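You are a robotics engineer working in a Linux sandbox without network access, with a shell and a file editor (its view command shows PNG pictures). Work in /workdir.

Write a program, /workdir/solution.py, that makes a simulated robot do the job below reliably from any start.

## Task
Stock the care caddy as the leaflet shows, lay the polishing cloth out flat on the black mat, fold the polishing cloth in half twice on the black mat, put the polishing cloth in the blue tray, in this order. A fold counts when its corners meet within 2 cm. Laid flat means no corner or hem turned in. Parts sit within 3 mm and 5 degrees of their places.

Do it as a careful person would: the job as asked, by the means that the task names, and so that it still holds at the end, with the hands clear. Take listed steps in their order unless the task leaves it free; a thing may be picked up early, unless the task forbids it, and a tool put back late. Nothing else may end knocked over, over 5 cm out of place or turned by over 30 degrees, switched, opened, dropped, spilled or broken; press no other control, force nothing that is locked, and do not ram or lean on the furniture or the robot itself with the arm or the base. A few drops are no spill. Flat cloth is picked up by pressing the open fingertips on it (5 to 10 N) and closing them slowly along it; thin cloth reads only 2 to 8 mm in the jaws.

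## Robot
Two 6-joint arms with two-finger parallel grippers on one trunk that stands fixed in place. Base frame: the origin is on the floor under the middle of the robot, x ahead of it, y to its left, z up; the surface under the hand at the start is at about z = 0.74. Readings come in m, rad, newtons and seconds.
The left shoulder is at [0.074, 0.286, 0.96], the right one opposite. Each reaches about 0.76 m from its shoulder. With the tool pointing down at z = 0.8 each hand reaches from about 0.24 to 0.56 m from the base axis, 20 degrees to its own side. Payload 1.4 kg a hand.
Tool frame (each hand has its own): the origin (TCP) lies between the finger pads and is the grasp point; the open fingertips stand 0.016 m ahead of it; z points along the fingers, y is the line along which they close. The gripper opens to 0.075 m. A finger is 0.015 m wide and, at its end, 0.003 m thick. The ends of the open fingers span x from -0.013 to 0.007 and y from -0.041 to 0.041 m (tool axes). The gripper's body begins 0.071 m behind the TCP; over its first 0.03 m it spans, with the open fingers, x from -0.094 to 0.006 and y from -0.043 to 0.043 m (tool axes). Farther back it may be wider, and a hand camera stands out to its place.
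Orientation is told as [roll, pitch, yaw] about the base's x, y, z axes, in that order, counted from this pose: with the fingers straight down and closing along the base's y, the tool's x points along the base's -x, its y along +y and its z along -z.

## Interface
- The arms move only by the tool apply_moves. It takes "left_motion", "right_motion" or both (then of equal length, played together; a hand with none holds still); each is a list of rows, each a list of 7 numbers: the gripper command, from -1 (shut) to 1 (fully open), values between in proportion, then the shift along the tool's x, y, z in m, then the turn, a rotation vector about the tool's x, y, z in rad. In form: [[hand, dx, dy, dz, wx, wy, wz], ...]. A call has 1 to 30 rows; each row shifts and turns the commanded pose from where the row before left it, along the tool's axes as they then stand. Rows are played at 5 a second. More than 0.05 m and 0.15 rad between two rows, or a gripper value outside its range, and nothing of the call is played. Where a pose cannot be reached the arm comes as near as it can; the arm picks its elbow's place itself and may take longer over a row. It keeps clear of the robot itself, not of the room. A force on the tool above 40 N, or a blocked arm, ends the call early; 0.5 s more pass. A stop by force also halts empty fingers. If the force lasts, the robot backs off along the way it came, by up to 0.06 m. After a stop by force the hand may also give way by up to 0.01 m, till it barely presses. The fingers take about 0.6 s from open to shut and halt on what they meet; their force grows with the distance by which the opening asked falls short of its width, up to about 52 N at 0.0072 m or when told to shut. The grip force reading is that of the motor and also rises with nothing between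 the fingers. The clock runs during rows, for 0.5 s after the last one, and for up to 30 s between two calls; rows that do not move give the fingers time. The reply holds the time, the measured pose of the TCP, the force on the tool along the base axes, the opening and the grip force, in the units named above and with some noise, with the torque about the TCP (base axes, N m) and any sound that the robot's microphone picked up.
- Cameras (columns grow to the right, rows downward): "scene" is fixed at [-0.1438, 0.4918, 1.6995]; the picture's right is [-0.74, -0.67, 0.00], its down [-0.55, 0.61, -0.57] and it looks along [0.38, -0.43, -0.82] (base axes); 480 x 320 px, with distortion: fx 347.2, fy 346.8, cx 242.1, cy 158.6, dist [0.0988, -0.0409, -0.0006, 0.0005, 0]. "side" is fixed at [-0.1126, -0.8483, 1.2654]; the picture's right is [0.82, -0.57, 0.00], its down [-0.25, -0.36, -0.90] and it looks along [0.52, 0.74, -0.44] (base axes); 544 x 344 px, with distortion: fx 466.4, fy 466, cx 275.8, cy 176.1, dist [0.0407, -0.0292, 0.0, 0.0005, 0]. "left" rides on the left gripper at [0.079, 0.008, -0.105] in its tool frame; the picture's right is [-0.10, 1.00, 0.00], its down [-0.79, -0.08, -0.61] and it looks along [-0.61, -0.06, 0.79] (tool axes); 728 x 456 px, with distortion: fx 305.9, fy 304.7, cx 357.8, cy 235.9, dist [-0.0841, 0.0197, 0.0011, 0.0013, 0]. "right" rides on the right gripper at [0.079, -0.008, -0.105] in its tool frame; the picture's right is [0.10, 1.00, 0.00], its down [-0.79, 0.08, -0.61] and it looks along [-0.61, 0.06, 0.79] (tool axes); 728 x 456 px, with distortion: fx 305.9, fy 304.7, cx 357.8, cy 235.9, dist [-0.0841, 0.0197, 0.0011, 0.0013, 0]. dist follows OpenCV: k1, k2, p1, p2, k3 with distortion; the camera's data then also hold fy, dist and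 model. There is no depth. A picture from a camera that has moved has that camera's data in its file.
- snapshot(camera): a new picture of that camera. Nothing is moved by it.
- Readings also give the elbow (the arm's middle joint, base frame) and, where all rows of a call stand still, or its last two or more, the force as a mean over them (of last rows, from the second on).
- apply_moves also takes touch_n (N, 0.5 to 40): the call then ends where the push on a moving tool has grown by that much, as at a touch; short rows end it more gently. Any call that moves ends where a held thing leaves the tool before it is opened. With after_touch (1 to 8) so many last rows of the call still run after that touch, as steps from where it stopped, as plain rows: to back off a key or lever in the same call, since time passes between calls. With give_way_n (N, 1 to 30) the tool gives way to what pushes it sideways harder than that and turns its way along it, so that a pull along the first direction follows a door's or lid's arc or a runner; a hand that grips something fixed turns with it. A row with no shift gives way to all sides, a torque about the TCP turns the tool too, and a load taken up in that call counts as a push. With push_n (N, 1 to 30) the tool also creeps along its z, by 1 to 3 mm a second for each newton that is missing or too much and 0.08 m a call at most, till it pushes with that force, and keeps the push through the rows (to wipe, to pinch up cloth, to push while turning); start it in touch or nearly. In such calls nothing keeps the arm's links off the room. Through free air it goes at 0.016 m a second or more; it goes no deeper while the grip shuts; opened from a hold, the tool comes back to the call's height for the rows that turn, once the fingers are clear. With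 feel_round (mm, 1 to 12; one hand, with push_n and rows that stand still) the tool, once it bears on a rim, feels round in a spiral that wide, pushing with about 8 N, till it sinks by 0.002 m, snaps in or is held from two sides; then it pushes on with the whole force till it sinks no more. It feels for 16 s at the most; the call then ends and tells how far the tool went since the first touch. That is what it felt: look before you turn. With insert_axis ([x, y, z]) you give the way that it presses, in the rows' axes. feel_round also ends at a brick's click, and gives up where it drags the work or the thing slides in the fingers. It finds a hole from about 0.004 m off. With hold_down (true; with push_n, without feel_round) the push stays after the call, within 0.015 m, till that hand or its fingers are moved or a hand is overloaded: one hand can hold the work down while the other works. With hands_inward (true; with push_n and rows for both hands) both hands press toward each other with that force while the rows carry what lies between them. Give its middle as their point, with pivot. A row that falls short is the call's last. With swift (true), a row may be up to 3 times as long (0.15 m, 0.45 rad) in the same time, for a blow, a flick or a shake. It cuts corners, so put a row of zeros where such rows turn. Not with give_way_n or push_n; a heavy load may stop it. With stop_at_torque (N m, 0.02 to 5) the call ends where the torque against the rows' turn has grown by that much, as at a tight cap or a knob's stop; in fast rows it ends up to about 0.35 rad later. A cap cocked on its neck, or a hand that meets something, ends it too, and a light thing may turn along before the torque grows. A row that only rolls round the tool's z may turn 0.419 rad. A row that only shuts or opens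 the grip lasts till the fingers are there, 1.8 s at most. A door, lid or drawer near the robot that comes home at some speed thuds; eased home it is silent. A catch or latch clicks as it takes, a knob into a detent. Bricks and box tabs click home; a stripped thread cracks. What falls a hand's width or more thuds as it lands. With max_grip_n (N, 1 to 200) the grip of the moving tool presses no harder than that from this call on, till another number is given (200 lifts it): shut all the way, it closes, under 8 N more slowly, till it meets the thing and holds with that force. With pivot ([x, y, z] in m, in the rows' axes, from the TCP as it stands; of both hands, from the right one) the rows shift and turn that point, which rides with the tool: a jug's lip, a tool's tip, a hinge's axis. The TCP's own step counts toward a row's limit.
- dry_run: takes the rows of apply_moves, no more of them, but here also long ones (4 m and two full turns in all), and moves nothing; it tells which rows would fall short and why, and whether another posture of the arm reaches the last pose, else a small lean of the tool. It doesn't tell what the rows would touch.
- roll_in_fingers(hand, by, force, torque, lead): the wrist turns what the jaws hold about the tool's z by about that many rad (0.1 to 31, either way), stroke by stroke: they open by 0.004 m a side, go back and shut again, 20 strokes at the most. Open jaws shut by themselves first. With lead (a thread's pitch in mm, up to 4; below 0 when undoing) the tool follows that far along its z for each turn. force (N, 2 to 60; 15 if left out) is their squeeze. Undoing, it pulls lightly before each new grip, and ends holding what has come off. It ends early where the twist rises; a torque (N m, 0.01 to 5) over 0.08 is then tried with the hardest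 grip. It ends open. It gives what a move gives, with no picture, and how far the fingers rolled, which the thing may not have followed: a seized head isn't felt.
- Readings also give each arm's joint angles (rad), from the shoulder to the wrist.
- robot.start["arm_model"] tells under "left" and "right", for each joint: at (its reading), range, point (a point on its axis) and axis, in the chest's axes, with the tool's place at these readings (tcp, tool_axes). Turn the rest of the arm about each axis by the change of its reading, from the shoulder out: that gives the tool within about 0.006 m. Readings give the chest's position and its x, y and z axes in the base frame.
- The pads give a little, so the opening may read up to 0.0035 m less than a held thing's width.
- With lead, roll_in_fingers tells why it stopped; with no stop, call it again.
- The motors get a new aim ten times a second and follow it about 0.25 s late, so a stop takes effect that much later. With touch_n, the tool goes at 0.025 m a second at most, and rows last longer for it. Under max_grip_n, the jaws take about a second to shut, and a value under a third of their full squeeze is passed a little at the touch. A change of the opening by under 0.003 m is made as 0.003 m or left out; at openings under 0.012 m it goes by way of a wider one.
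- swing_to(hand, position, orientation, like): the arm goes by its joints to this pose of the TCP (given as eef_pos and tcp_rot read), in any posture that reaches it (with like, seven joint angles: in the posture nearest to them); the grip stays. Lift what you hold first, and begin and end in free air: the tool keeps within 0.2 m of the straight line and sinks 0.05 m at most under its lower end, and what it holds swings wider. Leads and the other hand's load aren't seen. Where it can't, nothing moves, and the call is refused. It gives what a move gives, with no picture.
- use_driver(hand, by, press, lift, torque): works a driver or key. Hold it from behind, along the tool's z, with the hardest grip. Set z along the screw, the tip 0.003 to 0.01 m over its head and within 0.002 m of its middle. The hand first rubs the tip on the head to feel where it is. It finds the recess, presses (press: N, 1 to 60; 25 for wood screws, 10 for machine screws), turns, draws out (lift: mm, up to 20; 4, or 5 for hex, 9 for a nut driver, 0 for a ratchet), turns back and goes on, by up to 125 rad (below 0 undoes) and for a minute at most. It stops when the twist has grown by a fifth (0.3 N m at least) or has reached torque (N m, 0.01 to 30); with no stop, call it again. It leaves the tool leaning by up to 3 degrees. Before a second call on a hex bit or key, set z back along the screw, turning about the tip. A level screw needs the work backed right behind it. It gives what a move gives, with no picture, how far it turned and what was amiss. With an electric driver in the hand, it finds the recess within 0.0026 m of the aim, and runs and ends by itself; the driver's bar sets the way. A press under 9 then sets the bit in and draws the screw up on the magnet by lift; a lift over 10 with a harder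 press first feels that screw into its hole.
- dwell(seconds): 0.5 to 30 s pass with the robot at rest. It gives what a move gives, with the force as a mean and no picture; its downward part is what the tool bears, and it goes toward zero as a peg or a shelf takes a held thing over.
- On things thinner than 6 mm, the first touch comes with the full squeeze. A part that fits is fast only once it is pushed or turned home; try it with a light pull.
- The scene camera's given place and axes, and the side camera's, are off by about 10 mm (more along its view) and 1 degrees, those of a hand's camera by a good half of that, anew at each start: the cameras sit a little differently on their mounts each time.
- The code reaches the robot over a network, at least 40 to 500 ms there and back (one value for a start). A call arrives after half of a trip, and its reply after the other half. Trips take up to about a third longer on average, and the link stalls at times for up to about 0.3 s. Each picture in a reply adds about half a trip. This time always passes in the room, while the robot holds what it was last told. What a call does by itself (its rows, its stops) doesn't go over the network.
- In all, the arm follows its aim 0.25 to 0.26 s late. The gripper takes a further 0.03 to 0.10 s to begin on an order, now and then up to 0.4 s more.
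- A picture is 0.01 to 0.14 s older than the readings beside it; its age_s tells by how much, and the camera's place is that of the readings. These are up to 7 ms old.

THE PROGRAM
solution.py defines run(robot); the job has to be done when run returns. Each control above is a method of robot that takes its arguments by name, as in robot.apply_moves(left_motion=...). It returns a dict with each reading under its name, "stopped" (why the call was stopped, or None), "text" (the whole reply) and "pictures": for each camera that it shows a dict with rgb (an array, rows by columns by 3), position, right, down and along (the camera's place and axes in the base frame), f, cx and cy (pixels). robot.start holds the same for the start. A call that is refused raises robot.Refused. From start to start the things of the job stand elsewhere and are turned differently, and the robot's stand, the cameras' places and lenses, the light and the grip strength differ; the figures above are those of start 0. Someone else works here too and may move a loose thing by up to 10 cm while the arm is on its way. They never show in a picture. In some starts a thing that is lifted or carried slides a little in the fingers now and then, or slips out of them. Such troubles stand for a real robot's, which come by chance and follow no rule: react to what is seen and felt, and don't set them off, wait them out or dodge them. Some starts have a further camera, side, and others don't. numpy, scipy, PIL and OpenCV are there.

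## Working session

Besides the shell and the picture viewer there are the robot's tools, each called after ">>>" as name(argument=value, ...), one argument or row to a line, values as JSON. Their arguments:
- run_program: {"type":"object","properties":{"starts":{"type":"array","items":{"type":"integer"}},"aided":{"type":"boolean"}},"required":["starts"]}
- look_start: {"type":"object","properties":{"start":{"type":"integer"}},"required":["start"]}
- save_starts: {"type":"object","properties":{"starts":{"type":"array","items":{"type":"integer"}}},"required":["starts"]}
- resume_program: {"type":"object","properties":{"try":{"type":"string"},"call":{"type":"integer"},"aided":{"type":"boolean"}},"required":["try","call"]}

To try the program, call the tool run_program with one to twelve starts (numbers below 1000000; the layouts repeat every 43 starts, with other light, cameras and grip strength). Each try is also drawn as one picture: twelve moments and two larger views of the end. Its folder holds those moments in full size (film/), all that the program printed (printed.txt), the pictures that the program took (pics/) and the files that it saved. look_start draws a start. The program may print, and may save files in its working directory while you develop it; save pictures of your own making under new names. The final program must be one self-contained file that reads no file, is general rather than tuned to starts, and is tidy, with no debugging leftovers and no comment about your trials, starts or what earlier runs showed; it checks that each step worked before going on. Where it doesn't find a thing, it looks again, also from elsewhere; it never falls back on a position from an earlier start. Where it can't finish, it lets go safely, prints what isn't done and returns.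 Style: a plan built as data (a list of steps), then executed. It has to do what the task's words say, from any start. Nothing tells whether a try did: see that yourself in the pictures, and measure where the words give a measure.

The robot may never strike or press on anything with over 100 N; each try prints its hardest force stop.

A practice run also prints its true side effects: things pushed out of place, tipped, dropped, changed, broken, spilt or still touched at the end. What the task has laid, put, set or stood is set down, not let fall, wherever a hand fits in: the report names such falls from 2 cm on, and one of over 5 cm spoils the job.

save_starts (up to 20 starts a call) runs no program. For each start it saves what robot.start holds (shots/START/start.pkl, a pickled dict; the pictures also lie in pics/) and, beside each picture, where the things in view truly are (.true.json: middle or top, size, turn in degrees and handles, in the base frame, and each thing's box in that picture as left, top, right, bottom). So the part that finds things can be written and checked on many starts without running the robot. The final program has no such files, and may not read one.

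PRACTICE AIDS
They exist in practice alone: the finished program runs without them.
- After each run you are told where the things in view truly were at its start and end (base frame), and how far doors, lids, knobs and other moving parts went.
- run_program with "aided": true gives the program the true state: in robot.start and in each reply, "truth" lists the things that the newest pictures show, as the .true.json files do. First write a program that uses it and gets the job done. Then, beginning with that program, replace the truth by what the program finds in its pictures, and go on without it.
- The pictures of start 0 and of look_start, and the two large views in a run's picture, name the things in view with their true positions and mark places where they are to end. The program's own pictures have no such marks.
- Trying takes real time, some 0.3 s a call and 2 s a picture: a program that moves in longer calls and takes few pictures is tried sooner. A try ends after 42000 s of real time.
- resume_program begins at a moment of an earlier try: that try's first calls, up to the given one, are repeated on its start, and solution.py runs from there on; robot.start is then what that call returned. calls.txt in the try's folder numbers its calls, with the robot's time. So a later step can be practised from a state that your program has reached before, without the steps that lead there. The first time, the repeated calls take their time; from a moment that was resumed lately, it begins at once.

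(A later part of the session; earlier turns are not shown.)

```bash
cd /workdir; cat src/k_spreading.py; ls; ls runs 2>/dev/null | tail -30
```

```text
class Spreading(ClothHands):
    """Laying the cloth out flat: hanging it up and laying it down till it is open, then seeing to its corners."""

    SIDE_LENGTH, HANG = 0.283, 0.265
    CORNER_HANDS = ("right", "right", "left", "left")

    def __init__(self, cell):
        super().__init__(cell)
        self.luck = np.random.default_rng(0)
        self.spent, self.tried, self.areas, self.passed = [], [], [], set()
        self.folded = False

    def best_place(self):
        """Where on the mat the middle of the open cloth is easiest to reach."""
        return np.clip([0.42, 0.0, MAT_Z], self.middle - [0.028, 0.02, 0], self.middle + [0.028, 0.02, 0])

    def doubtful(self, quad):
        """The corners that may be turned in."""
        return [i for i in np.argsort(-quad.blunt) if quad.missing[i] > 0.018 or i not in self.passed and max(quad.blunt[i], 0.6 * quad.missing[i]) > 0.0055]

    def is_flat(self):
        quad = self.quad
        return (self.seen.area > 0.078 and self.on_mat() and not self.doubtful(quad) and quad.sides.min() > 0.274 and quad.dent < 0.009
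                and abs(quad.yaw) < 0.25 and apart(quad.middle, self.best_place()) < 0.05)

    def grasp(self, tip):
        return Grasp(self.on_ground(tip.point + self.DEPTH * tip.inward), tip.inward, tip.point)

    def aim(self, side, tip):
        """How far a close picture shows a tip of the cloth from where it was seen."""
        cloth = self.close_up(side, tip)
        off = min((cloth.outline - tip) * [1, 1, 0], key=np.linalg.norm, default=UP)
        if np.linalg.norm(off) > 0.04:
            raise Hindered("the cloth is not where it was seen")
        offs = [(near.point - tip) * [1, 1, 0] for near in cloth.tips() if apart(near.point, tip + off) < 0.025]
        return min(offs, key=np.linalg.norm, default=off * (np.linalg.norm(off) > 0.012))

    def take(self, team):
        """Pinches with each hand, and again with one that missed; a narrow pinch takes fewer of a folded cloth's layers."""
        tries = [(0.0, 0.038)] * self.folded + [(0.0, self.WIDTH), (0.008, self.WIDTH)]
        self.folded = False
        self.hover({track.side: track.poses[0] for track in team}, tries[0][1])
        for attempt, (deeper, width) in enumerate(tries):
            if attempt:
                self.cell.move({track.side: self.cell.above(track.side, track.poses[0], 0.065) for track in team},
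                               {track.side: grip_for(width) for track in team}, rest=2)
            held = self.pinch({track.side: shifted(track.poses[0], self.aim(track.side, track.grasp.tip) + deeper * track.grasp.inward)
                               for track in team}, width)
            team = [track for track in team if track.side not in held]
            if not team:
                return
        raise Hindered("the cloth did not come up in the fingers")

    def stretch(self):
        """Draws the hands apart till the cloth is taut between them; returns their distance."""
        def spread():
            return apart(self.cell.tips("left"), self.cell.tips("right"))

        asked = spread()
        while asked < 0.44 and all(self.holds(side) for side in SIDES):
            stopped = self.cell.shift({side: [0, hand.sign * 0.012, 0] for side, hand in self.hands.items()}, speed=0.1)
            asked += 0.024
            pull = (self.hands["right"].force[1] - self.hands["left"].force[1]) / 2
            if stopped or (asked - spread() > 0.015 and pull > 2.3) or asked - spread() > 0.035:
                return spread() - 0.006 - 0.002 * max(pull - 2, 0)
        return spread()

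    @staticmethod
    def descent(start, end, hang):
        """Points from which a hanging cloth lands with its tail at start, and is drawn out and dragged on to end."""
        along, length = unit((end - start) * [1, 1, 0]), apart(start, end)
        profile = [(0.0, 1.08), (0.04, 0.92), (0.2, 0.76), (0.55, 0.5), (0.88, 0.25), (1.04, 0.13)]
        points = [at_height(start + min(run * hang, length - 0.03) * along, MAT_Z + rise * hang) for run, rise in profile]
        return points + [at_height(end - 0.008 * along, MAT_Z + 0.018), end]

    def laying(self, side, width, way):
        """One hand's stations as both lay down a cloth held this wide, away from the robot (way 1) or toward it."""
        end = self.best_place() + [0.125 * way, self.hands[side].sign * width / 2, 0.001]
        start = np.array([max(self.middle[0] - 0.26, 0.215) if way > 0 else self.middle[0] + 0.2, *end[1:]])
        return [(point, 1.0) for point in self.descent(start, end, self.HANG)]

    def hanging_teams(self, pair, width):
        """Teams that take the cloth by a left and a right place, turn it square and lay it down as it trails."""
        edge, low = pair[0].point - pair[1].point, (pair[0].point + pair[1].point) / 2
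        swing = wrap(math.pi / 2 - heading(edge))
        options = [self.options(side, grasp.point, heading(grasp.inward))[:9] for side, grasp in zip(SIDES, pair)]
        trailing = np.cross(unit(edge), self.seen.middle - low)[2]
        teams = []
        for way in (1, -1) if abs(swing) < 2.1 else ():
            tracks = {}
            for side, grasp, choices in zip(SIDES, pair, options):
                sign, laying = self.hands[side].sign, self.laying(side, width, way)
                top = np.array([min(laying[0][0][0], 0.55), self.best_place()[1], 1.07])
                stations = [(at_height(low + share * (top - low), low[2] + share ** 0.6 * (top[2] - low[2]))
                             + sign * (0.5 - 0.04 * share) * rot(share * swing * UP) @ edge, share) for share in (0.15, 0.4, 0.7, 1.0)]
                askew = wrap(heading(grasp.inward) - heading(-sign * edge))
                tracks[side] = [self.track(side, grasp, option, stations + laying, swing + np.clip(askew, -1, 1) - askew) for option in choices]
            teams += [(cost + 0.3 * abs(swing) + np.clip(-60 * way * trailing, 0, 3), team) for cost, team in self.teams(tracks)]
        return teams

    def hang(self, first, second, width):
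        """Takes the cloth up taut between both hands, and lays it down on the mat."""
        cell = self.cell
        team = self.pick([team for pair in ((first, second), (second, first)) for team in self.hanging_teams(pair, width) if team[0] < 3.5])
        yield
        self.take(team)
        self.carry({track.side: track.poses[1:5] for track in team}, 0.2)
        width, way = self.stretch(), np.sign(team[0].poses[-1][0, 3] - self.middle[0])
        poses = {track.side: self.along(track.side, self.laying(track.side, width, way), heading(track.poses[0][:3, 1]) - math.pi / 2 + track.turn, 0, 0)
                 for track in team}
        if None in poses.values() or not cell.can(poses, 0.0):
            poses = {track.side: track.poses[5:] for track in team}
        self.carry(poses, 0.15)
        self.spent = [cell.tips(side) for side in SIDES]
        self.let_go({track.side: track.inward() for track in team})

    def drape(self, grasp, hang=0.37):
        """Hangs the cloth from one place and draws it out across the mat."""
        teams = []
        for side in SIDES:
            options, tracks = self.options(side, grasp.point, heading(grasp.inward))[:4], []
            for direction in np.radians([-90, -115, -70, 90, 115, 70]):
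                along, turn = level(direction), wrap(direction + math.pi - heading(grasp.inward))
                end = self.middle + 0.004 * UP + 0.4 * hang * along + [np.clip(0.41 - self.middle[0], -0.05, 0.05), 0, 0]
                descent = self.descent(end - 1.2 * hang * along, end, hang)
                tail = np.array([at_height(point, MAT_Z + 0.01) for point in descent[:3]])
                snags = sum(thing.distance(tail).min() < 0.03 for thing in self.cell.room.things.values())
                stations = [(at_height(grasp.point + share * (descent[0] - grasp.point), grasp.point[2] + share ** 0.5 * hang), share)
                            for share in (0.1, 0.35, 0.65)] + [(point, 1.0) for point in descent]
                tracks += [self.track(side, grasp, (cost + (1.1 - part) * abs(turn) + snags + abs(along[0]) / 2, yaw, lean), stations, part * turn)
                           for cost, yaw, lean in options for part in (1.0, 0.5)]
            teams += self.teams({side: tracks})
        track, = self.pick(teams)
        yield
        self.take([track])
        self.carry({track.side: track.poses[1:]}, 0.2)
        self.spent, self.areas = [], []
        self.let_go({track.side: track.inward()})

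    def beside(self, tip):
        """A grasp some way along the longer straight edge that runs from a tip, or None if it has no such edge."""
        run, way = max((self.seen.straight_run(tip.index, way), way) for way in (-1, 1))
        index = tip.index + way * min(run - 12, 110)
        inward = np.cross(UP, unit(self.seen.at(index + 10) - self.seen.at(index - 10)))
        return Grasp(self.on_ground(self.seen.at(index) + 0.016 * inward), unit(inward + tip.inward), tip.point) if run > 70 else None

    def peelings(self):
        """Liftings that open a folded cloth by its own corners, which lie at its far edge."""
        quad, outline = self.quad, self.seen.outline
        right, left = [self.grasp(Tip(outline[np.argmin(outline @ quad.inwards[i])], quad.inwards[i], 0)) for i in (1, 2)]
        return [(8.0, self.drape, [right])] + [(20.0, self.hang, [left, right, 0.24])] * (apart(left.tip, right.tip) > 0.24)

    def liftings(self):
        """Ways to take the cloth up and lay it down again, as (promise, action, its grasps)."""
        cloth = self.seen
        tips = cloth.tips()
        stuck = len(self.areas) > 3 and max(self.areas[-3:]) < min(max(self.areas[:-3]) + 0.003, 0.06)
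        rim = [Tip(cloth.at(i), np.cross(UP, unit(cloth.at(i + 15) - cloth.at(i - 15))), i, 0.03) for i in range(0, len(cloth.outline), 90)]
        heaped = self.cell.ground(cloth.middle) < MAT_Z
        found = [((0.6 if stuck else 0.1) * tip.chance * (0.1 if heaped and tip.inward[0] < -0.1 else 1), self.drape, [self.grasp(tip)])
                 for tip in tips + rim]
        if self.folded:
            found += self.peelings()
        for first, second in () if heaped else itertools.combinations(tips, 2):
            length = apart(first.point, second.point)
            if 0.15 < length <= 0.31:
                found.append((cloth.hem_chance(first, second), self.hang, [self.grasp(first), self.grasp(second), 0.24]))
            for end, corner in ((first, second), (second, first)) if length > 0.29 and cloth.area < 0.06 else ():
                if self.beside(corner):
                    found.append((0.4 * corner.chance, self.hang, [self.grasp(end), self.beside(corner), 0.3]))
        return found

    def freshness(self, grasps):
        """Less than 1 for places at which the cloth was last held, or could not be taken."""
        used = [sum(apart(grasp.point, point) < 0.05 for point in self.spent) for grasp in grasps if isinstance(grasp, Grasp)]
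        return 0.8 ** sum(used) * 0.3 ** min(used)

    def pull_corners(self, ends):
        """Presses each hand on a corner and draws it out; ends tells where each lies, its way inward and where it belongs."""
        def team_for(tips, inset=0.018):
            return self.pick(self.teams({side: self.strokes(side, at_height(tips[side] + inset * inward, MAT_Z), at_height(goal + inset * inward, MAT_Z))
                                         for side, (_, inward, goal) in ends.items()}), 0.0)

        self.hover({track.side: track.poses[0] for track in team_for({side: end[0] for side, end in ends.items()})}, 0.05, 0.08)
        self.slide(team_for({side: self.tip_in(self.close_up(side, tip), tip, -inward) for side, (tip, inward, _) in ends.items()}))

    def tauten(self, quad):
        """Draws out both diagonals, and with that moves the cloth toward its best place."""
        off = self.best_place() - quad.middle
        middle, yaw = quad.middle + off * min(1.0, 0.04 / np.linalg.norm(off)), quad.yaw - np.clip(quad.yaw, -0.2, 0.2)
        outwards = level(yaw + np.radians([-135, -45, 45, 135]))
        goals, tips = middle + (self.SIDE_LENGTH / math.sqrt(2) + 0.006) * outwards, quad.corners
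        for diagonal in sorted([(0, 2), (1, 3)], key=lambda pair: apart(*quad.corners[list(pair)])):
            self.pull_corners({self.CORNER_HANDS[i]: (tips[i], -outwards[i], goals[i]) for i in diagonal})
            tips = middle + (quad.corners - quad.middle) @ rot((quad.yaw - yaw) * UP)

    def inspect(self, side, corner, inward):
        """A corner's tip and how blunt it is, as seen from over the cloth, from where one that only stands up looks whole."""
        spot = corner + 0.075 * inward
        poses = [with_tips_at(spot, tool_axes(yaw, lean)) for _, yaw, lean in self.options(side, spot, heading(inward) + math.pi / 2) if level(yaw) @ inward < 0.3]
        track, = self.pick(self.teams({side: [Track(side, Grasp(spot, inward), 0.0, [pose]) for pose in poses]}), OPEN_WIDTH)
        self.hover({side: track.poses[0]}, OPEN_WIDTH, 0.075)
        cloth = self.close_up(side, corner)
        tip = self.tip_in(cloth, corner + 0.01 * inward, -inward, 0.05)
        edge = cloth.outline[np.linalg.norm(cloth.outline - tip, axis=1) < 0.05]
        say('   blunt', round(1000 * cloth.bluntness(tip, inward), 1))
        return at_height(edge[(edge - tip) @ inward < 0.005].mean(axis=0), MAT_Z), cloth.bluntness(tip, inward)

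    def skim(self, side, start, end, inward, rise):
        """Feels for the cloth at start, and passes the shut fingertips to end this high above it."""
        cell, hand = self.cell, self.hands[side]
        track, = self.pick(self.teams({side: self.strokes(side, start, end, heading(inward) + math.pi / 2)}), 0.0)
        self.hover({side: track.poses[0]}, 0.0, 0.035)
        self.touch({side: track.poses[0]}, 3.0)
        height = hand.pose[2, 3] + rise
        cell.shift({side: (rise + 0.003) * UP})
        for share in [0.0] + [1 / 7] * 7:
            cell.shift({side: share * (end - start) + 0.8 * (height - hand.pose[2, 3]) * UP}, speed=0.08)
        self.lift_off([side])

    def turn_out(self, quad, i):
        """Looks closely at a corner, and brushes it open if it is turned over."""
        side, corner, inward = self.CORNER_HANDS[i], at_height(quad.corners[i], MAT_Z), quad.inwards[i]
        for rise in (0.003, 0.0015, None):
            tip, blunt = self.inspect(side, corner, inward)
            if blunt < 0.0065 and quad.missing[i] < 0.018 or blunt < 0.005:
                return self.passed.add(i)
            if rise:
                self.skim(side, tip + (max(blunt, quad.missing[i]) + 0.022) * inward, tip - (quad.missing[i] + 0.022) * inward, inward, rise)

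    def scrape(self, quad, side):
        """Draws one side of the cloth out over the mat's edge and back, which strips out whatever is tucked under it."""
        ends = [i for i in range(4) if self.CORNER_HANDS[i] == side]
        out, hem = np.array([0.0, self.hands[side].sign, 0.0]), quad.corners[ends].mean(axis=0)
        tucked = np.clip(max(1.5 * quad.missing[ends].max(), self.SIDE_LENGTH - quad.sides[1::2].min()), 0.025, 0.06)
        run = MAT_HALF[1] - np.min((quad.corners[ends] - self.middle) @ out) + tucked + 0.012
        self.drag([side], hem - max(tucked + 0.025, run + (hem - self.middle) @ out - MAT_HALF[1] + 0.012) * out, run * out)
        self.drag([other_side(side)], 2 * quad.middle - hem + (run + 0.03) * out, -(run + (quad.middle - self.middle) @ out) * out)

    def remedies(self, quad):
        """What may be done for a nearly flat cloth without lifting it, best first."""
        if self.seen.area < 0.062 or quad.fill < 0.86 or quad.missing.max() > 0.04 or abs(quad.yaw) > 0.4:
            return []
        turned = self.doubtful(quad)
        sides = sorted(SIDES, key=lambda side: -sum(quad.blunt[i] for i in range(4) if self.CORNER_HANDS[i] == side))
        narrow = quad.sides[1::2].min() < 0.268 and quad.size[0] > 0.265 or quad.dent > 0.009 and quad.sides.min() > 0.268
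        hems = [(self.scrape, side) for side in sides if narrow]
        if self.seen.area < 0.072 or quad.sides.min() < 0.24:
            return hems
        corners = [(self.turn_out, i) for i in turned] + [(self.scrape, self.CORNER_HANDS[i]) for i in turned]
        first = corners + [(self.tauten,)] if quad.sides.min() > 0.265 else [(self.tauten,)] + corners
        return first + hems + first + [(self.turn_out, i) for i in turned if quad.blunt[i] < 0.01] * 2

    def dress(self):
        """Does the next of these that has not been tried since the cloth was laid; false if none is left."""
        remedies = self.remedies(self.quad)
        for place, remedy in enumerate(remedies):
            if self.tried.count(remedy) < remedies[:place + 1].count(remedy):
                self.tried.append(remedy)
                say('  act', remedy[0].__name__, remedy[1:])
                remedy[0](self.quad, *remedy[1:])
                return True
        return False

    def lift(self):
        """Takes the cloth up and lays it down again, in the most promising way that the hands can go."""
        self.areas.append(self.seen.area)
        chosen = sorted(((promise * self.freshness(grasps) * self.luck.uniform(0.8, 1.2), action, grasps)
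                         for promise, action, grasps in self.liftings()), key=lambda choice: -choice[0])
        for promise, action, grasps in chosen[:14]:
            moves = action(*grasps)
            try:
                next(moves)
            except Hindered:
                say('  no plan', action.__name__, round(promise, 2))
                continue
            say('  act', action.__name__, round(promise, 2), [label(g) for g in grasps])
            self.spent += [grasp.point for grasp in grasps[:2]]
            self.tried, self.passed = [], set()
            return next(moves, None)
        raise Trouble("the polishing cloth lies where the hands cannot take it")

    def spread(self):
        if not self.dress():
            self.lift()
__pycache__
bak_src_052
bak_src_054
bak_src_055
bak_src_063
bak_src_103
bak_src_117
bak_src_134
bak_src_143
bak_src_149
bak_src_158
bak_src_160
bak_src_162
bak_src_164
bak_src_168
bak_src_172
bak_src_176
bak_src_178
dev
pics
py
runs
shots
solution.py
src
src_old
start0
view
174_start248
175_start248
176_start248
177_start248
178_start10
178_start11
178_start13
178_start15
178_start17
178_start18
178_start2
178_start22
178_start23
178_start31
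178_start44
178_start52
179_start248
180_start248
181_start1
181_start18
181_start22
181_start23
181_start3
181_start45
181_start50
181_start53
181_start54
181_start56
181_start60
181_start9
```

```bash
cd /workdir; for s in 18 53 22 56 1 3 9 45 50 54 60; do echo "== $s"; grep -E "scoop|before|  in \[|shut|lean|wiped|  end " runs/181_start$s/printed.txt | cut -c1-150; done
```

```text
== 18
== 53
== 22
== 56
== 1
== 3
== 9
== 45
== 50
== 54
== 60
```

```bash
cd /workdir; cat runs/181_start23/printed.txt | cut -c1-220 | tail -75; cat dev/x_w.py | head -80
```

```text
lay the polishing cloth out flat on the black mat: the hands cannot get at the cloth there
lay the polishing cloth out flat on the black mat: the hands cannot get at the cloth there
class Late(BaseException): pass
LIMIT, WATCH, LOOP = 3500, [], True
START = int(os.getcwd().split('start')[-1])
def clock():
    if time.time() - _STATE['t0'] > LIMIT: raise Late()
_begin = begin
def begin(step):
    if not step.name.endswith('again') and not step.name.startswith('put'): clock()
    _begin(step)
def pressed(h, sides):
    tag('x pressed'); c = h.cell; c.look(sides[0])
    _STATE['before'] = corners(), {s: c.pose(s) for s in sides}, {s: h.hands[s].force[2] for s in sides}; tag('do')
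def begin_try(h, right, left): _STATE['flip'] = corners(), right, left
def flip_errors(over=True):
    k0, right, left = _STATE['flip']; k = corners()
    o = np.argsort(k0[:, 1]); top, low = [sorted(p, key=lambda i: k0[i, 2]) for p in (o[2:], o[:2])]
    along = unit((k0[top].mean(0) - k0[low].mean(0)) * [1, 1, 0]); B = np.array([np.cross(along, UP), along, UP])
    want = k0 - 2 * np.outer((k0 - k0.mean(0)) @ along, along) * over
    return f"top {I((k - want)[top] @ B.T)} bottom {I((k - k0)[low] @ B.T)}"
def stage(h, sides, name):
    c = h.cell
    if name in ('shut', 'placed'):
        tag('st ' + name); c.look('left'); tag('do'); k0, right, left = _STATE['flip']; over = name == 'placed'
        say('   PAGE', name, flip_errors(over), 'tips', I(c.tips('left') - (right if over else left)), 'F', h.hands['left'].force.round(1))
    if name != 'hems': return
    tag('x shut'); c.look(sides[0]); tag('do'); k1, p1, f = _STATE['before']; k2 = corners(); ahead = level(h.quad.yaw)
    for s in sides:
        o = np.argsort(-h.hands[s].sign * k1[:, 1])[:2]; o = o[np.argsort(k1[o, 0])]; slid = (c.pose(s) - p1[s])[:3, 3]
        say('HEM', s[0], f"W {h.HEM_WIDTH*1000:.0f} F {f[s]:.1f} w {h.hands[s].width*1000:.1f} in {I(((k2 - k1)[o] - slid) @ ahead * [1, -1])} tails {I((k2[o] - c.tips(s)) @ ahead)} slid {I(slid[:2])} tilt {p1[s][2,1]*1000:.0f}")
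_state0 = state
def state(h, t):
    if t[0] == 'G' and 'flip' in _STATE: say('   PAGE done', flip_errors()); del _STATE['flip']
    _state0(h, t)
    if t[0] in 'FGT': say('   VERDICT', t, 'ruffle', I([h.seen.ruffle(h.quad.middle), h.seen.ruffle(h.quad.corners[1], 0.045)]), 'miss', I(h.quad.missing), int({'F': _halved, 'G': _quartered, 'T': _in_tray}[t[0]](h)))
_halved, _quartered, _in_tray = Folding.is_halved, Folding.is_quartered, Folding.is_in_tray
if LOOP:
    Folding.is_halved = lambda h: h.on_mat() and h.quad.fill > 0.9 and 0.13 < h.quad.box.min() < 0.165 and 0.27 < h.quad.size[1] < 0.305
    Folding.is_quartered = lambda h: h.is_bundle() and h.quad.fill > 0.88
    Folding.is_in_tray = lambda h: False
    _make = make_plan
    def make_plan(cell):
        plan = _make(cell); plan[-2].tries = 1; return plan
_run2 = _run
def _run(robot):
    try: _run2(robot)
    except Late: say('LATE')
```

```bash
cd /workdir; ls runs/181_start23 | head; cat dev/seq.py | head -30; for s in 18 53 22 56 1 3 9 45 50 54 60; do echo "== $s"; grep -hE "scoop|before|  in |shut|lean|wiped|  end |PAGE done" runs/181_start$s/log*.txt | cut -c1-170; done
```

```text
calls.log
calls.txt
ck
film
film.png
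log.txt
pics
printed.txt
solution.py
views
import glob,re,sys
for d in sorted(sum([glob.glob(f'runs/{r}_start*') for r in sys.argv[1:]],[])):
    out=[];act=''
    for l in open(d+'/log.txt'):
        r=int(re.search(r' r(\d+)\]',l)[1]) if re.search(r' r(\d+)\]',l) else 0
        m=re.search(r'  act (\w+)(.*)',l)
        if m: act=m[1][:2]+''.join(re.findall(r"'([0-3]\+?|-)'",m[2]))
        if 'MISHAP' in l: act+='!'
        m=re.search(r'STATE (\w)\S* open (\S+)',l)
        if m:
            if m[1]=='S': out.append(f"{act}:{float(m[2])*100:.0f}")
            else:
                x=re.search(r'MAX (\d+)',l); y=re.search(r'MEET (\S+)',l)
                out.append(f"\n    [{m[1]}{act} {x[1] if x else y[1]} @{r}]")
            act=''
        if 'FALL' in l: out.append('\n  <<')
        if 'LATE' in l or 'STOPPED' in l or 'CRASH' in l: out.append(l.strip()[:200])
    print(d[5:],' '.join(out))
== 18
[110 t161.5 r1525]    lean -5 [4,11,19]
[110 t161.5 r1525]    scoop 68 50
[112 t166.5 r1537]    end 25 33 ['7', '2']
[113 t168.0 r1540]    before -3 [1,1,-1] [-1.7  3.   2.6]
[115 t170.0 r1556]    in [-19,2,5] [-5.3  5.6  7.2] [[-0.2 -0.2  2.1  3.   2.9  3.   3.   3. ]]
[116 t172.3 r1580]    in [2,-1,1] [-4.   2.3  2.8]
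[118 t174.8 r1606]    shut [27,-5,7] [-0.8  0.1  2.4] w 24
[119 t174.8 r1608]    PAGE shut top [[18,-19,20],[12,-14,12]] bottom [[-1,-1,0],[-1,-1,0]] tips [134,-34,8] F [-0.8  0.1  2.4]
[121 t180.1 r1669]    end 0 44 ['-2']
[125 t184.3 r1715]    wiped [102,-4,2] [-0.5  1.7  0.4]
[129 t188.9 r1742]    PAGE done top [[-50,-21,9],[-64,-33,3]] bottom [[-6,-28,0],[-7,-28,-1]]
[138 t205.2 r1799]    shut [6,-1,7] [-1.3  1.   2.6] w 43
[354 t496.9 r3525]    lean -1 [-11,11,19]
[354 t496.9 r3525]    scoop 76 50
[356 t501.4 r3535]    end 24 36 ['2', '-1']
[357 t503.0 r3538]    before -3 [2,-2,0] [-0.1  0.7  1.3]
[358 t504.4 r3542]    before -6 [-2,-2,0] [-1.   2.4  4.9]
[360 t506.3 r3555]    in [-4,0,6] [-0.8 -0.1  1. ] [[-0.2  2.1  2.9  2.   3.   3.   3.   3. ]]
[361 t508.2 r3569]    in [-25,-1,1] [-5.5  6.   8.4]
[363 t510.8 r3587]    shut [24,-2,7] [-0.6 -0.1  1.9] w 21
[364 t510.8 r3588]    PAGE shut top [[14,-5,1],[23,-10,15]] bottom [[-2,-1,0],[-1,-1,0]] tips [128,-21,8] F [-0.6 -0.1  1.9]
[366 t516.1 r3628]    end 0 51 ['-2']
[370 t524.9 r3686]    wiped [97,0,10] [-2.2  3.4  2. ]
[374 t529.7 r3706]    PAGE done top [[-28,-29,15],[-26,-15,11]] bottom [[7,-26,0],[6,-26,0]]
[383 t545.9 r3754]    shut [9,-2,8] [-0.7  1.1  2.6] w 49
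== 53
[151 t243.1 r2157]    lean 25 [-4,11,19]
[151 t243.1 r2157]    scoop 60 50
[153 t248.4 r2168]    end 24 28 ['-2', '7']
[154 t250.0 r2171]    before -3 [2,-2,1] [-1.3  2.5  3.8]
[156 t252.0 r2185]    in [-24,2,4] [-7.1  7.4 10.3] [[-0.1  0.4  2.4  3.   3.   3.   3.   2.9]]
[157 t254.3 r2205]    in [25,3,3] [-1.6  0.7  1.6]
[159 t256.9 r2224]    shut [31,1,6] [-1.1  0.2  1.6] w 22
[160 t256.9 r2226]    PAGE shut top [[4,-6,6],[8,-10,4]] bottom [[0,0,0],[0,0,0]] tips [130,-28,8] F [-1.1  0.2  1.6]
[162 t261.9 r2275]    end 0 35 ['-7']
[166 t266.2 r2316]    wiped [98,-6,18] [-1.4  2.8  2. ]
[170 t271.6 r2338]    PAGE done top [[-47,-39,8],[-31,-15,4]] bottom [[-1,-35,0],[-1,-36,0]]
[179 t288.3 r2395]    shut [4,-3,10] [-1.3  1.2  2.4] w 32
[305 t470.7 r3545]    lean 25 [-7,11,19]
[305 t470.7 r3545]    scoop 60 50
[307 t476.1 r3555]    end 24 27 ['-3', '7']
[308 t477.6 r3558]    before -3 [1,-2,1] [-2.4  4.6  5.9]
[310 t479.6 r3571]    in [-21,2,1] [-6.5  6.5  8. ] [[-0.1 -0.1 -0.1  0.6  2.9  3.   3.   3. ]]
[311 t482.0 r3589]    in [17,3,2] [ 0.  -0.3  1.5]
[313 t484.5 r3608]    shut [25,1,4] [-0.8  0.6  0.7] w 22
[314 t484.5 r3609]    PAGE shut top [[8,-10,5],[6,-8,5]] bottom [[-1,-1,0],[0,-1,1]] tips [123,-28,8] F [-0.8  0.6  0.7]
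[316 t489.5 r3651]    end 0 33 ['-6']
[320 t493.7 r3683]    wiped [96,-8,19] [-1.3  2.5  0.6]
[324 t499.0 r3703]    PAGE done top [[-27,3,28],[-26,-19,16]] bottom [[1,-28,-1],[0,-29,0]]
[333 t515.7 r3759]    shut [4,-3,11] [-1.1  1.   1.9] w 28
== 22
[245 t458.2 r3353]    lean -19 [-9,11,19]
[245 t458.2 r3353]    scoop 84 56
[247 t464.9 r3366]    end 24 34 ['4', '-1']
[248 t467.7 r3371]    before -3 [2,0,1] [-1.9  0.8  3.9]
[250 t470.3 r3391]    in [-12,-1,5] [-1.9  1.   2.8] [[-0.1 -0.1 -0.1  2.   2.1  2.1  2.3  2.5]]
[251 t473.6 r3410]    in [-5,0,2] [0.3 1.1 1.3]
[253 t477.1 r3431]    shut [5,1,7] [-1.2  0.8  2.3] w 15
[254 t477.1 r3435]    PAGE shut top [[32,-13,0],[26,-18,6]] bottom [[-5,-5,0],[-5,-3,0]] tips [110,-21,10] F [-1.2  0.8  2.3]
[256 t483.8 r3490]    end 0 51 ['2']
[260 t500.1 r3594]    wiped [92,-4,16] [-0.1  0.1  1. ]
[264 t506.4 r3613]    PAGE done top [[72,148,4],[1,11,-16]] bottom [[-5,-5,0],[-4,-4,0]]
== 56
[139 t202.9 r1789]    lean -3 [-4,11,19]
[139 t202.9 r1789]    scoop 76 50
[141 t208.2 r1801]    end 24 23 ['-2', '4']
[142 t210.0 r1805]    before -3 [3,1,1] [-2.6  0.3  1.8]
[143 t211.4 r1808]    before -6 [1,0,1] [-2.5  2.8  4.7]
[145 t213.6 r1824]    in [-15,1,6] [-3.3  1.   4.2] [[-0.3 -0.3 -0.2  2.6  3.   3.   3.   3. ]]
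[146 t215.7 r1843]    in [-16,-2,2] [-5.3  2.1  5.8]
[148 t218.9 r1867]    shut [2,-1,5] [-1.2  0.   1.4] w 19
[149 t218.9 r1870]    PAGE shut top [[12,-7,0],[9,-5,-4]] bottom [[-1,-1,0],[-1,-1,0]] tips [101,-26,6] F [-1.2  0.   1.4]
[151 t224.7 r1923]    end 0 29 ['-4']
[155 t229.7 r1964]    wiped [97,-7,16] [-1.7  3.   0.2]
[159 t234.5 r1985]    PAGE done top [[33,206,0],[-1,-3,-8]] bottom [[-2,-4,0],[-1,-4,-5]]
== 1
[323 t425.4 r2806]    lean -1 [-4,11,19]
[323 t425.4 r2806]    scoop 76 56
[325 t430.6 r2817]    end 25 32 ['2', '4']
[326 t432.4 r2820]    before -3 [-1,0,2] [-2.4  3.1  4.7]
[328 t434.5 r2835]    in [-5,1,5] [-1.6  1.1  1.4] [[-0.3 -0.2 -0.2  0.6  2.1  2.9  2.2  3. ]]
[329 t436.7 r2851]    in [-8,1,1] [-1.8  1.9  2.2]
[331 t439.5 r2871]    shut [3,0,5] [-1.2  0.2  1.9] w 25
[332 t439.5 r2873]    PAGE shut top [[3,-2,0],[4,-4,3]] bottom [[0,0,0],[0,-1,0]] tips [106,-24,8] F [-1.2  0.2  1.9]
[334 t445.3 r2923]    end 0 40 ['1']
[338 t450.5 r2965]    wiped [99,0,16] [-3.6  3.9  1.1]
[342 t455.4 r2985]    PAGE done top [[-2,-6,12],[-4,-9,2]] bottom [[-1,-9,0],[-3,-11,-4]]
[351 t473.1 r3047]    shut [5,-1,9] [-0.7  1.1  1.8] w 35
== 3
[187 t331.1 r2605]    lean -5 [-5,11,19]
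[187 t331.1 r2605]    scoop 76 56
[189 t337.5 r2617]    end 24 34 ['5', '1']
[190 t340.0 r2621]    before -3 [0,-2,0] [-1.   0.1  3. ]
[192 t342.3 r2637]    in [-11,-2,5] [-2.2  2.5  4.3] [[2.4 1.7 2.  1.5 1.5 1.3 1.1 1.2]]
[193 t345.1 r2657]    in [-3,-2,1] [-0.6  1.4  1.7]
[195 t348.5 r2684]    shut [4,-2,5] [-0.7  0.3  2.2] w 26
[196 t348.5 r2689]    PAGE shut top [[4,-4,0],[9,6,-10]] bottom [[0,0,0],[-1,0,0]] tips [109,-23,7] F [-0.7  0.3  2.2]
[198 t355.0 r2752]    end 0 52 ['1']
[202 t361.5 r2813]    wiped [97,0,15] [-0.6  1.2 -0.1]
[206 t367.2 r2839]    PAGE done top [[-11,12,22],[-12,-6,-23]] bottom [[0,0,0],[0,1,0]]
[215 t388.2 r2901]    shut [4,2,7] [-1.   2.6  2.8] w 61
== 9
[200 t366.7 r2738]    lean 22 [-5,11,19]
[200 t366.7 r2738]    scoop 92 56
[202 t372.8 r2750]    end 24 38 ['3', '5']
[203 t374.9 r2756]    before -3 [2,-1,2] [-1.7  3.4  5. ]
[205 t377.2 r2774]    in [-9,-2,4] [-2.9  0.7  1.2] [[-0.1  1.2  3.   3.   3.   3.   1.9  1.5]]
[206 t380.2 r2797]    in [-18,-5,0] [-2.3  2.4  4.1]
[208 t383.2 r2820]    shut [3,-3,4] [-1.2  0.   2.1] w 24
[209 t383.2 r2824]    PAGE shut top [[9,-7,0],[8,-7,3]] bottom [[0,0,0],[-1,0,1]] tips [107,-28,8] F [-1.2  0.   2.1]
[211 t388.9 r2879]    end 0 21 ['-14']
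[215 t394.5 r2923]    wiped [96,-9,18] [-2.   2.5  1.6]
[219 t400.2 r2947]    PAGE done top [[10,-26,13],[7,-32,-7]] bottom [[-1,-17,0],[0,-16,-2]]
[228 t420.0 r3008]    shut [5,-3,9] [-1.2  1.   2.3] w 30
== 45
[199 t373.2 r2956]    lean -26 [-5,11,19]
[199 t373.2 r2956]    scoop 76 56
[201 t379.4 r2966]    end 24 39 ['6', '-1']
[202 t381.6 r2971]    before -3 [1,-2,0] [-0.8  0.4  2.9]
[204 t383.9 r2987]    in [-6,-1,5] [-3.4  0.2  3.1] [[-0.   2.8  3.   3.   3.   3.   3.   3. ]]
[205 t386.7 r3002]    in [-5,-1,2] [ 0.1  0.4 -0.2]
[207 t389.8 r3023]    shut [4,2,5] [-1.  -0.   1.9] w 25
[208 t389.8 r3026]    PAGE shut top [[4,-4,0],[7,-5,0]] bottom [[0,-1,0],[0,0,0]] tips [111,-17,7] F [-1.  -0.   1.9]
[210 t396.1 r3077]    end 0 51 ['-4']
[214 t402.2 r3119]    wiped [98,-10,15] [-1.8  3.  -0.8]
[218 t408.5 r3141]    PAGE done top [[-4,-5,13],[2,2,14]] bottom [[1,-1,0],[0,-2,-3]]
[227 t429.2 r3205]    shut [7,0,7] [-0.6  1.   2.5] w 31
== 50
[153 t251.5 r1915]    lean -7 [-5,11,19]
[153 t251.5 r1915]    scoop 68 56
[155 t257.4 r1927]    end 24 36 ['-1', '5']
[156 t259.5 r1931]    before -3 [2,-2,1] [-1.1  1.1  4.3]
[158 t261.7 r1946]    in [-4,-1,4] [-2.4  0.4  2.7] [[-0.1 -0.1 -0.1 -0.   0.1  0.5  1.4  2.2]]
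[162 t268.5 r1971]    PAGE done top [[0,274,0],[0,274,0]] bottom [[0,0,0],[0,0,0]]
[162 t268.5 r1971]    lean -7 [-6,11,19]
[162 t268.5 r1971]    scoop 76 56
[164 t274.3 r1982]    end 24 33 ['1', '6']
[165 t276.4 r1986]    before -3 [0,1,1] [-1.7  2.3  5.2]
[167 t278.7 r2001]    in [-9,1,3] [-2.7  1.3  2.9] [[-0.1 -0.1 -0.   0.2  1.   1.5  2.3  3. ]]
[168 t281.2 r2017]    in [-4,-1,-1] [-0.6  1.7  1. ]
[170 t284.2 r2037]    shut [4,0,5] [-1.  -0.4  1.7] w 25
[171 t284.2 r2039]    PAGE shut top [[6,-4,4],[5,-3,3]] bottom [[0,0,0],[0,0,0]] tips [106,-26,9] F [-1.  -0.4  1.7]
[173 t290.3 r2091]    end 0 49 ['5']
[177 t295.9 r2138]    wiped [94,4,15] [-1.   3.1 -0.3]
[181 t301.6 r2164]    PAGE done top [[5,-2,9],[0,-9,9]] bottom [[-2,-6,0],[7,-16,-19]]
[190 t321.2 r2232]    shut [6,-1,10] [-0.5  1.3  2.2] w 22
== 54
[147 t229.7 r1943]    lean -19 [-12,11,19]
[147 t229.7 r1943]    scoop 84 56
[149 t234.6 r1954]    end 24 42 ['2', '-2']
[150 t236.2 r1956]    before -3 [2,0,-2] [-1.4  1.2  3.6]
[152 t238.2 r1970]    in [-1,0,3] [-1.4  1.1  1.7] [[-0.2 -0.1  2.5  3.   3.   2.6  2.3  2.2]]
[153 t240.4 r1984]    in [-2,-1,0] [ 0.6  0.4 -1.5]
[155 t243.0 r2001]    shut [5,0,5] [-0.6 -0.2  1.4] w 23
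[156 t243.0 r2003]    PAGE shut top [[11,-7,1],[10,-5,-2]] bottom [[-1,0,0],[0,0,0]] tips [108,-14,8] F [-0.6 -0.2  1.4]
[158 t248.5 r2044]    end 0 50 ['-5']
[162 t252.9 r2076]    wiped [90,-3,19] [-1.2  1.  -0.4]
[166 t258.0 r2092]    PAGE done top [[9,10,-5],[12,14,-2]] bottom [[0,-1,3],[0,-2,0]]
[175 t274.5 r2149]    shut [5,-1,10] [-1.3  0.9  3.7] w 33
[347 t529.9 r3597]    lean -17 [-6,11,19]
[347 t529.9 r3597]    scoop 76 56
[349 t535.0 r3608]    end 24 37 ['4', '-3']
[350 t536.5 r3612]    before -3 [1,-2,-2] [-0.7  0.   3.3]
[352 t538.5 r3625]    in [-2,-3,4] [-2.2  0.5  1.3] [[3.  2.7 2.9 2.5 1.5 1.4 1.1 1. ]]
[353 t540.5 r3638]    in [-6,-3,0] [-1.7 -0.1  0.1]
[355 t543.1 r3656]    shut [3,-1,5] [-1.1  0.   2.1] w 25
[356 t543.1 r3658]    PAGE shut top [[3,-2,0],[3,-3,0]] bottom [[0,0,0],[0,0,1]] tips [108,-17,7] F [-1.1  0.   2.1]
[358 t548.7 r3704]    end 0 53 ['-1']
[362 t553.2 r3742]    wiped [95,-5,16] [-1.3  2.7 -0.2]
[366 t558.3 r3759]    PAGE done top [[1,1,18],[4,-13,14]] bottom [[0,-4,0],[3,-6,-5]]
[375 t574.8 r3814]    shut [5,2,7] [-1.5  2.1  3.4] w 87
== 60
[204 t271.0 r1901]    lean 11 [4,11,19]
[204 t271.0 r1901]    scoop 68 56
[206 t276.1 r1912]    end 25 29 ['-2', '4']
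[207 t277.8 r1916]    before -3 [2,-2,-3] [-0.7  1.5  1.1]
[208 t279.1 r1919]    before -6 [1,-2,-3] [-2.2  2.3  3.7]
[210 t281.1 r1931]    in [-4,-2,4] [-2.5  1.   2.9] [[-0.2 -0.2 -0.1  0.9  2.1  2.   2.7  3. ]]
[211 t283.1 r1945]    in [2,0,2] [-1.   0.1  1.4]
[213 t285.7 r1963]    shut [5,-1,5] [-1.   0.4  2. ] w 24
[214 t285.7 r1965]    PAGE shut top [[5,-5,2],[6,-7,6]] bottom [[0,0,1],[-1,0,1]] tips [104,-26,5] F [-1.   0.4  2. ]
[216 t291.3 r2009]    end 0 18 ['2']
[220 t295.6 r2040]    wiped [108,-1,20] [-1.6  2.2  0.8]
[224 t300.7 r2056]    PAGE done top [[28,11,-1],[26,3,0]] bottom [[-3,-5,-2],[-4,0,-2]]
[233 t317.3 r2109]    shut [6,-2,6] [-0.9  1.1  1.9] w 45
[390 t545.4 r3623]    lean 11 [-2,11,19]
[390 t545.4 r3623]    scoop 76 56
[392 t550.6 r3634]    end 24 28 ['2', '4']
[393 t552.2 r3637]    before -3 [-1,-3,-2] [-2.2  0.   1.5]
[394 t553.6 r3640]    before -6 [0,-4,-2] [-2.   2.7  4.4]
[396 t555.6 r3653]    in [-2,-2,4] [-1.  -0.7  0.2] [[-0.2 -0.2 -0.2 -0.1  1.6  2.7  3.   3. ]]
[397 t557.6 r3666]    in [-9,0,0] [-1.5  1.3  1.9]
[399 t560.1 r3686]    shut [4,-1,4] [-0.8  0.1  1.1] w 24
[400 t560.1 r3688]    PAGE shut top [[5,-5,1],[5,-5,1]] bottom [[0,-1,0],[0,0,0]] tips [107,-26,5] F [-0.8  0.1  1.1]
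[402 t565.7 r3727]    end 0 31 ['1']
[406 t570.4 r3757]    wiped [98,-1,14] [-2.3  4.6  1.5]
[410 t575.5 r3773]    PAGE done top [[9,-16,10],[5,-25,12]] bottom [[-4,-22,-2],[-5,-20,-1]]
[419 t592.3 r3830]    shut [3,1,6] [-0.6  2.   1.8] w 54
```

```bash
cd /workdir; head -c 1500 runs/181_start53/calls.log; echo; wc -l runs/181_start53/calls.log runs/181_start53/calls.txt; grep -n "" runs/181_start53/calls.txt | sed -n 152,160p | cut -c1-400; cat dev/hooks.py | head -120
```

```text
1 4.9 go l tips [343,65,187] aim [-70,-65,12] F [-0.1,-0.4,0.2] w 75.0 tilt -4 | r tips [340,-335,187] aim [-55,16,57] F [-1.6,-1.1,-0.5] w 75.0 tilt 11 |
4 7.2 go l tips [325,-6,298] aim [22,67,-116] F [0.0,0.3,-0.5] w 75.0 tilt 56 | r tips [325,-266,301] aim [22,-67,-117] F [-0.5,-0.2,-1.7] w 75.0 tilt -43 |
7 9.7 go l tips [285,4,170] aim [33,-6,136] F [-0.6,-0.4,-0.5] w 75.0 tilt -1 | r tips [283,-275,168] aim [35,11,138] F [0.8,0.5,1.2] w 75.0 tilt -3 |
10 13.4 go l tips [462,64,192] aim [-175,-60,-30] F [-0.9,0.2,-1.8] w 75.0 tilt 144 | r tips [466,-337,195] aim [-182,59,-33] F [-1.8,-0.1,-0.9] w 75.0 tilt -7 |
13 20.0 go l tips [383,88,314] aim [76,-25,-118] F [-0.3,-0.2,0.3] w 75.0 tilt 105 | r tips [383,-331,314] aim [76,-10,-119] F [0.9,-0.5,0.3] w 75.0 tilt -214 |
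16 23.0 go l tips [493,292,218] aim [-113,-206,99] F [-1.4,-0.4,-0.8] w 75.0 tilt 57 | r tips [383,-331,314] aim [0,-1,2] F [0.9,-0.2,0.2] w 75.0 tilt -214 |
18 25.8 go l tips [528,179,219] aim [-29,111,-4] F [-1.2,0.6,1.1] w 75.0 tilt -173 | r tips [383,-331,314] aim [0,-1,2] F [1.5,0.0,0.8] w 75.0 tilt -214 |
21 31.6 go l tips [548,195,62] aim [-19,-19,154] F [-0.3,-0.4,0.1] w 45.0 tilt -1 | r tips [271,-543,239] aim [108,225,80] F [0.1,-1.2,-0.5] w 75.0 tilt -1 |
23 33.2 go l tips [558,199,7] aim [-12,-6,46] F [-0.3,0.0,0.4] w 45.0 tilt -3 | r tips [271,-543,239] aim [0,-1,-3] F [0.0,0.6,0.3] w 75.0 tilt -0 |
24 33.9 trim l tips [563,198,6] aim [-9,3,-8] F [-2.6,0.8,0.3] w 45.0 tilt -1 | r tips [271,-5
  242 runs/181_start53/calls.log
  341 runs/181_start53/calls.txt
  583 total
152:152 248.4 s apply_moves
153:153 248.5 s snapshot
154:154 250.0 s apply_moves
155:155 252.0 s apply_moves
156:156 252.1 s snapshot
157:157 254.3 s apply_moves
158:158 256.1 s apply_moves
159:159 256.9 s apply_moves
160:160 257.0 s snapshot

# ---------------- development hooks ----------------
import pickle, time, os, sys, traceback
np.set_printoptions(precision=3, suppress=True, linewidth=200)
_LOG = open('log.txt', 'w')
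_STATE = dict(calls=0, truth={}, t0=time.time(), shots=0, t=0, label='G', was='')
def say(*a):
    print(f"[{_STATE['calls']} t{_STATE['t']} r{time.time()-_STATE['t0']:.0f}]", *a, file=_LOG, flush=True)
def TR(name='polishing cloth'):
    return _STATE['truth'].get(name)
class Spy:
    def __init__(self, robot):
        self._r = robot; self.start = robot.start; self.Refused = robot.Refused
        _STATE['truth'].update({t['name']: t for t in robot.start.get('truth', [])})
    def __getattr__(self, name):
        f = getattr(self._r, name)
        def call(**kw):
            r = f(**kw); _STATE['calls'] += 1; _STATE['t'] = r.get('t', _STATE['t'])
            _STATE['truth'].update({t['name']: t for t in r.get('truth', [])})
            odd = {k: v for k, v in r.items() if k not in ('text', 'truth', 'pictures', 't', 'taken') and not k.startswith(('left_', 'right_', 'chest')) and 'joints allow' not in k and k != 'stops so far' and v is not None}
            if odd and name != 'dry_run': say('   note', name, {k: v for k, v in kw.items() if 'motion' not in k}, str(odd)[:330])
            if name == 'dry_run' and 'short' in r['text']: print(_STATE['calls'], 'DRY', {k: v for k, v in odd.items()}, file=_CALLS, flush=True)
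            return r
        return call
    def __getstate__(self): return dict(start=self.start)
    def __setstate__(self, d): self.__dict__.update(d); self._r = None
_look = Cell.look
def _spy_look(self, side, *a, **k):
    v = _look(self, side, *a, **k); _STATE['shots'] += 1
    os.makedirs('views', exist_ok=True)
    v.name = f"{_STATE['calls']:03d}_{side}"
    d = {k: x for k, x in v.__dict__.items() if k not in ('images', 'hidden', 'rgb')}
    d['png'] = cv2.imencode('.png', v.rgb)[1]; d['hid'] = np.packbits(v.hidden); d['truth'] = dict(_STATE['truth']); d['tag'] = _STATE.get('tag')
    d['tools'] = {s: self.pose(s) for s in SIDES}; d['widths'] = {s: self.hands[s].width for s in SIDES}; d['mat'] = None if self.mat is None else self.mat.place
    pickle.dump(d, open(f'views/{v.name}.pkl', 'wb'))
    return v
Cell.look = _spy_look
def tag(t): _STATE['tag'] = t
_CALLS = open('calls.log', 'w')
_take = Rig.take
def _spy_take(self, reply):
    r = _take(self, reply); c = _STATE.get('cell')
    if c: print(_STATE['calls'], _STATE['t'], sys._getframe(2).f_code.co_name, *[f"{s[0]} tips {((c.tips(s) - MAT_Z*UP)*1000).round().astype(int).tolist()} aim {((h.aim - h.pose)[:3, 3]*1000).round().astype(int).tolist()} F {h.force.round(1).tolist()} w {h.width*1000:.1f} tilt {c.pose(s)[2, 1]*1000:.0f} |".replace(', ', ',') for s, h in self.hands.items()], file=_CALLS, flush=True)
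    return r
Rig.take = _spy_take
_cell = Cell.__init__
def _spy_cell(self, robot): _cell(self, robot); _STATE['cell'] = self
Cell.__init__ = _spy_cell
```

```bash
cd /workdir; grep -E "^(15[2-9]|16[0-9]) " runs/181_start53/calls.log | cut -d'|' -f1; echo; grep -E "^(11[2-9]|12[0-5]) " runs/181_start18/calls.log | cut -d'|' -f1; grep -E "^\[(15[2-9]) " runs/181_start53/log.txt | cut -c1-260; grep -E "^\[(11[2-9]) " runs/181_start18/log.txt | cut -c1-260;  grep -h "note" runs/181_start*/log.txt | sed -E 's/^\[[^]]*\] *//; s/[0-9.-]+/N/g' | cut -c1-260 | sort | uniq -c | sort -rn | head -30
```

```text
152 248.4 go l tips [360,25,56] aim [28,48,269] F [-0.4,0.1,0.1] w 32.0 tilt -757 
154 250.0 go l tips [342,24,16] aim [16,3,40] F [-1.3,2.5,3.8] w 32.0 tilt -773 
155 252.0 go l tips [377,17,15] aim [-36,5,-3] F [-7.1,7.4,10.3] w 32.0 tilt -754 
157 254.3 go l tips [481,17,18] aim [-100,2,-4] F [-1.6,0.7,1.6] w 32.0 tilt -770 
158 256.1 shut_along l tips [487,16,8] aim [-27,-1,3] F [-0.8,0.1,1.1] w 2.2 tilt -786 
159 256.9 set_grips l tips [487,16,8] aim [0,0,0] F [-1.1,0.2,1.6] w 2.2 tilt -786 
161 261.9 go l tips [448,-183,73] aim [36,210,-67] F [-1.6,1.4,0.9] w 2.2 tilt -248 
163 263.6 go l tips [447,-218,17] aim [-1,27,54] F [0.3,1.1,0.5] w 2.2 tilt -407 
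165 265.0 set_grips l tips [447,-220,17] aim [0,4,-8] F [0.1,-0.3,1.3] w 17.6 tilt -424 
166 266.2 go l tips [451,-253,18] aim [-3,36,-9] F [-1.4,2.8,2.0] w 17.6 tilt -432 
167 267.3 go l tips [427,-242,60] aim [20,-10,-49] F [1.0,-2.7,-0.5] w 17.6 tilt -423 
168 271.6 go l tips [383,87,308] aim [42,-324,-232] F [1.0,0.7,-0.3] w 75.0 tilt 108 

113 168.0 go l tips [351,136,14] aim [7,-5,42] F [-1.7,3.0,2.6] w 31.5 tilt -769 
114 170.0 go l tips [391,124,15] aim [-39,11,-4] F [-5.3,5.6,7.2] w 31.4 tilt -761 
116 172.3 go l tips [469,118,14] aim [-74,7,5] F [-4.0,2.3,2.8] w 31.5 tilt -770 
117 174.1 shut_along l tips [494,115,8] aim [-23,2,6] F [-1.3,0.5,2.5] w 2.4 tilt -788 
118 174.8 set_grips l tips [494,115,8] aim [0,0,0] F [-0.8,0.1,2.4] w 2.4 tilt -788 
120 180.1 go l tips [449,-88,78] aim [43,209,-76] F [0.4,0.4,-0.2] w 2.4 tilt 221 
122 181.7 go l tips [450,-114,18] aim [-3,19,64] F [-1.8,0.8,2.4] w 2.4 tilt 111 
124 183.1 set_grips l tips [451,-115,14] aim [-4,0,-3] F [-0.2,0.7,2.5] w 17.6 tilt 103 
125 184.3 go l tips [445,-144,2] aim [1,28,8] F [-0.5,1.7,0.4] w 17.6 tilt 121 
[153 t248.4 r2168]    end 24 28 ['-2', '7']
[154 t250.0 r2171]    before -3 [2,-2,1] [-1.3  2.5  3.8]
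[156 t252.0 r2185]    in [-24,2,4] [-7.1  7.4 10.3] [[-0.1  0.4  2.4  3.   3.   3.   3.   2.9]]
[157 t254.3 r2205]    in [25,3,3] [-1.6  0.7  1.6]
[159 t256.9 r2224]    shut [31,1,6] [-1.1  0.2  1.6] w 22
[112 t166.5 r1537]    end 25 33 ['7', '2']
[113 t168.0 r1540]    before -3 [1,1,-1] [-1.7  3.   2.6]
[115 t170.0 r1556]    in [-19,2,5] [-5.3  5.6  7.2] [[-0.2 -0.2  2.1  3.   2.9  3.   3.   3. ]]
[116 t172.3 r1580]    in [2,-1,1] [-4.   2.3  2.8]
[118 t174.8 r1606]    shut [27,-5,7] [-0.8  0.1  2.4] w 24
[119 t174.8 r1608]    PAGE shut top [[18,-19,20],[12,-14,12]] bottom [[-1,-1,0],[-1,-1,0]] tips [134,-34,8] F [-0.8  0.1  2.4]
      6 note apply_moves {} {'stopped': 'stopped in row N (left hand): the held thing left the tool; the commanded pose is now the measured one', 'stopped in row N (left hand)': 'the held thing left the tool; the commanded pose is now the measured one'}
      4 note apply_moves {} {'right hand out of reach, approached as far as the arm can': 'row N (row N: the arm would meet the other arm; short by N m and N rad)'}
      1 note apply_moves {} {'stopped': 'stopped in row N (right hand): the force on the tool passed its limit at N N (the readings are from after the stop); the commanded pose is now the measured one', 'stopped in row N (right hand)': 'the force on the tool passed it
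      1 note apply_moves {} {'stopped': 'stopped in row N (left hand): the arm was blocked (arm near the other arm); the commanded pose is now the measured one', 'left hand out of reach, approached as far as the arm can': 'row N (row N: the arm would meet the other ar
      1 note apply_moves {} {'left hand out of reach, approached as far as the arm can': 'row N (row N: the arm would meet the other arm; short by N m and N rad)'}
      1 note apply_moves {} {'left hand out of reach, approached as far as the arm can': 'row N (row N: the arm would meet the other arm; short by N m and N rad)', 'right hand out of reach, approached as far as the arm can': 'row N (row N: the arm would meet the other
```

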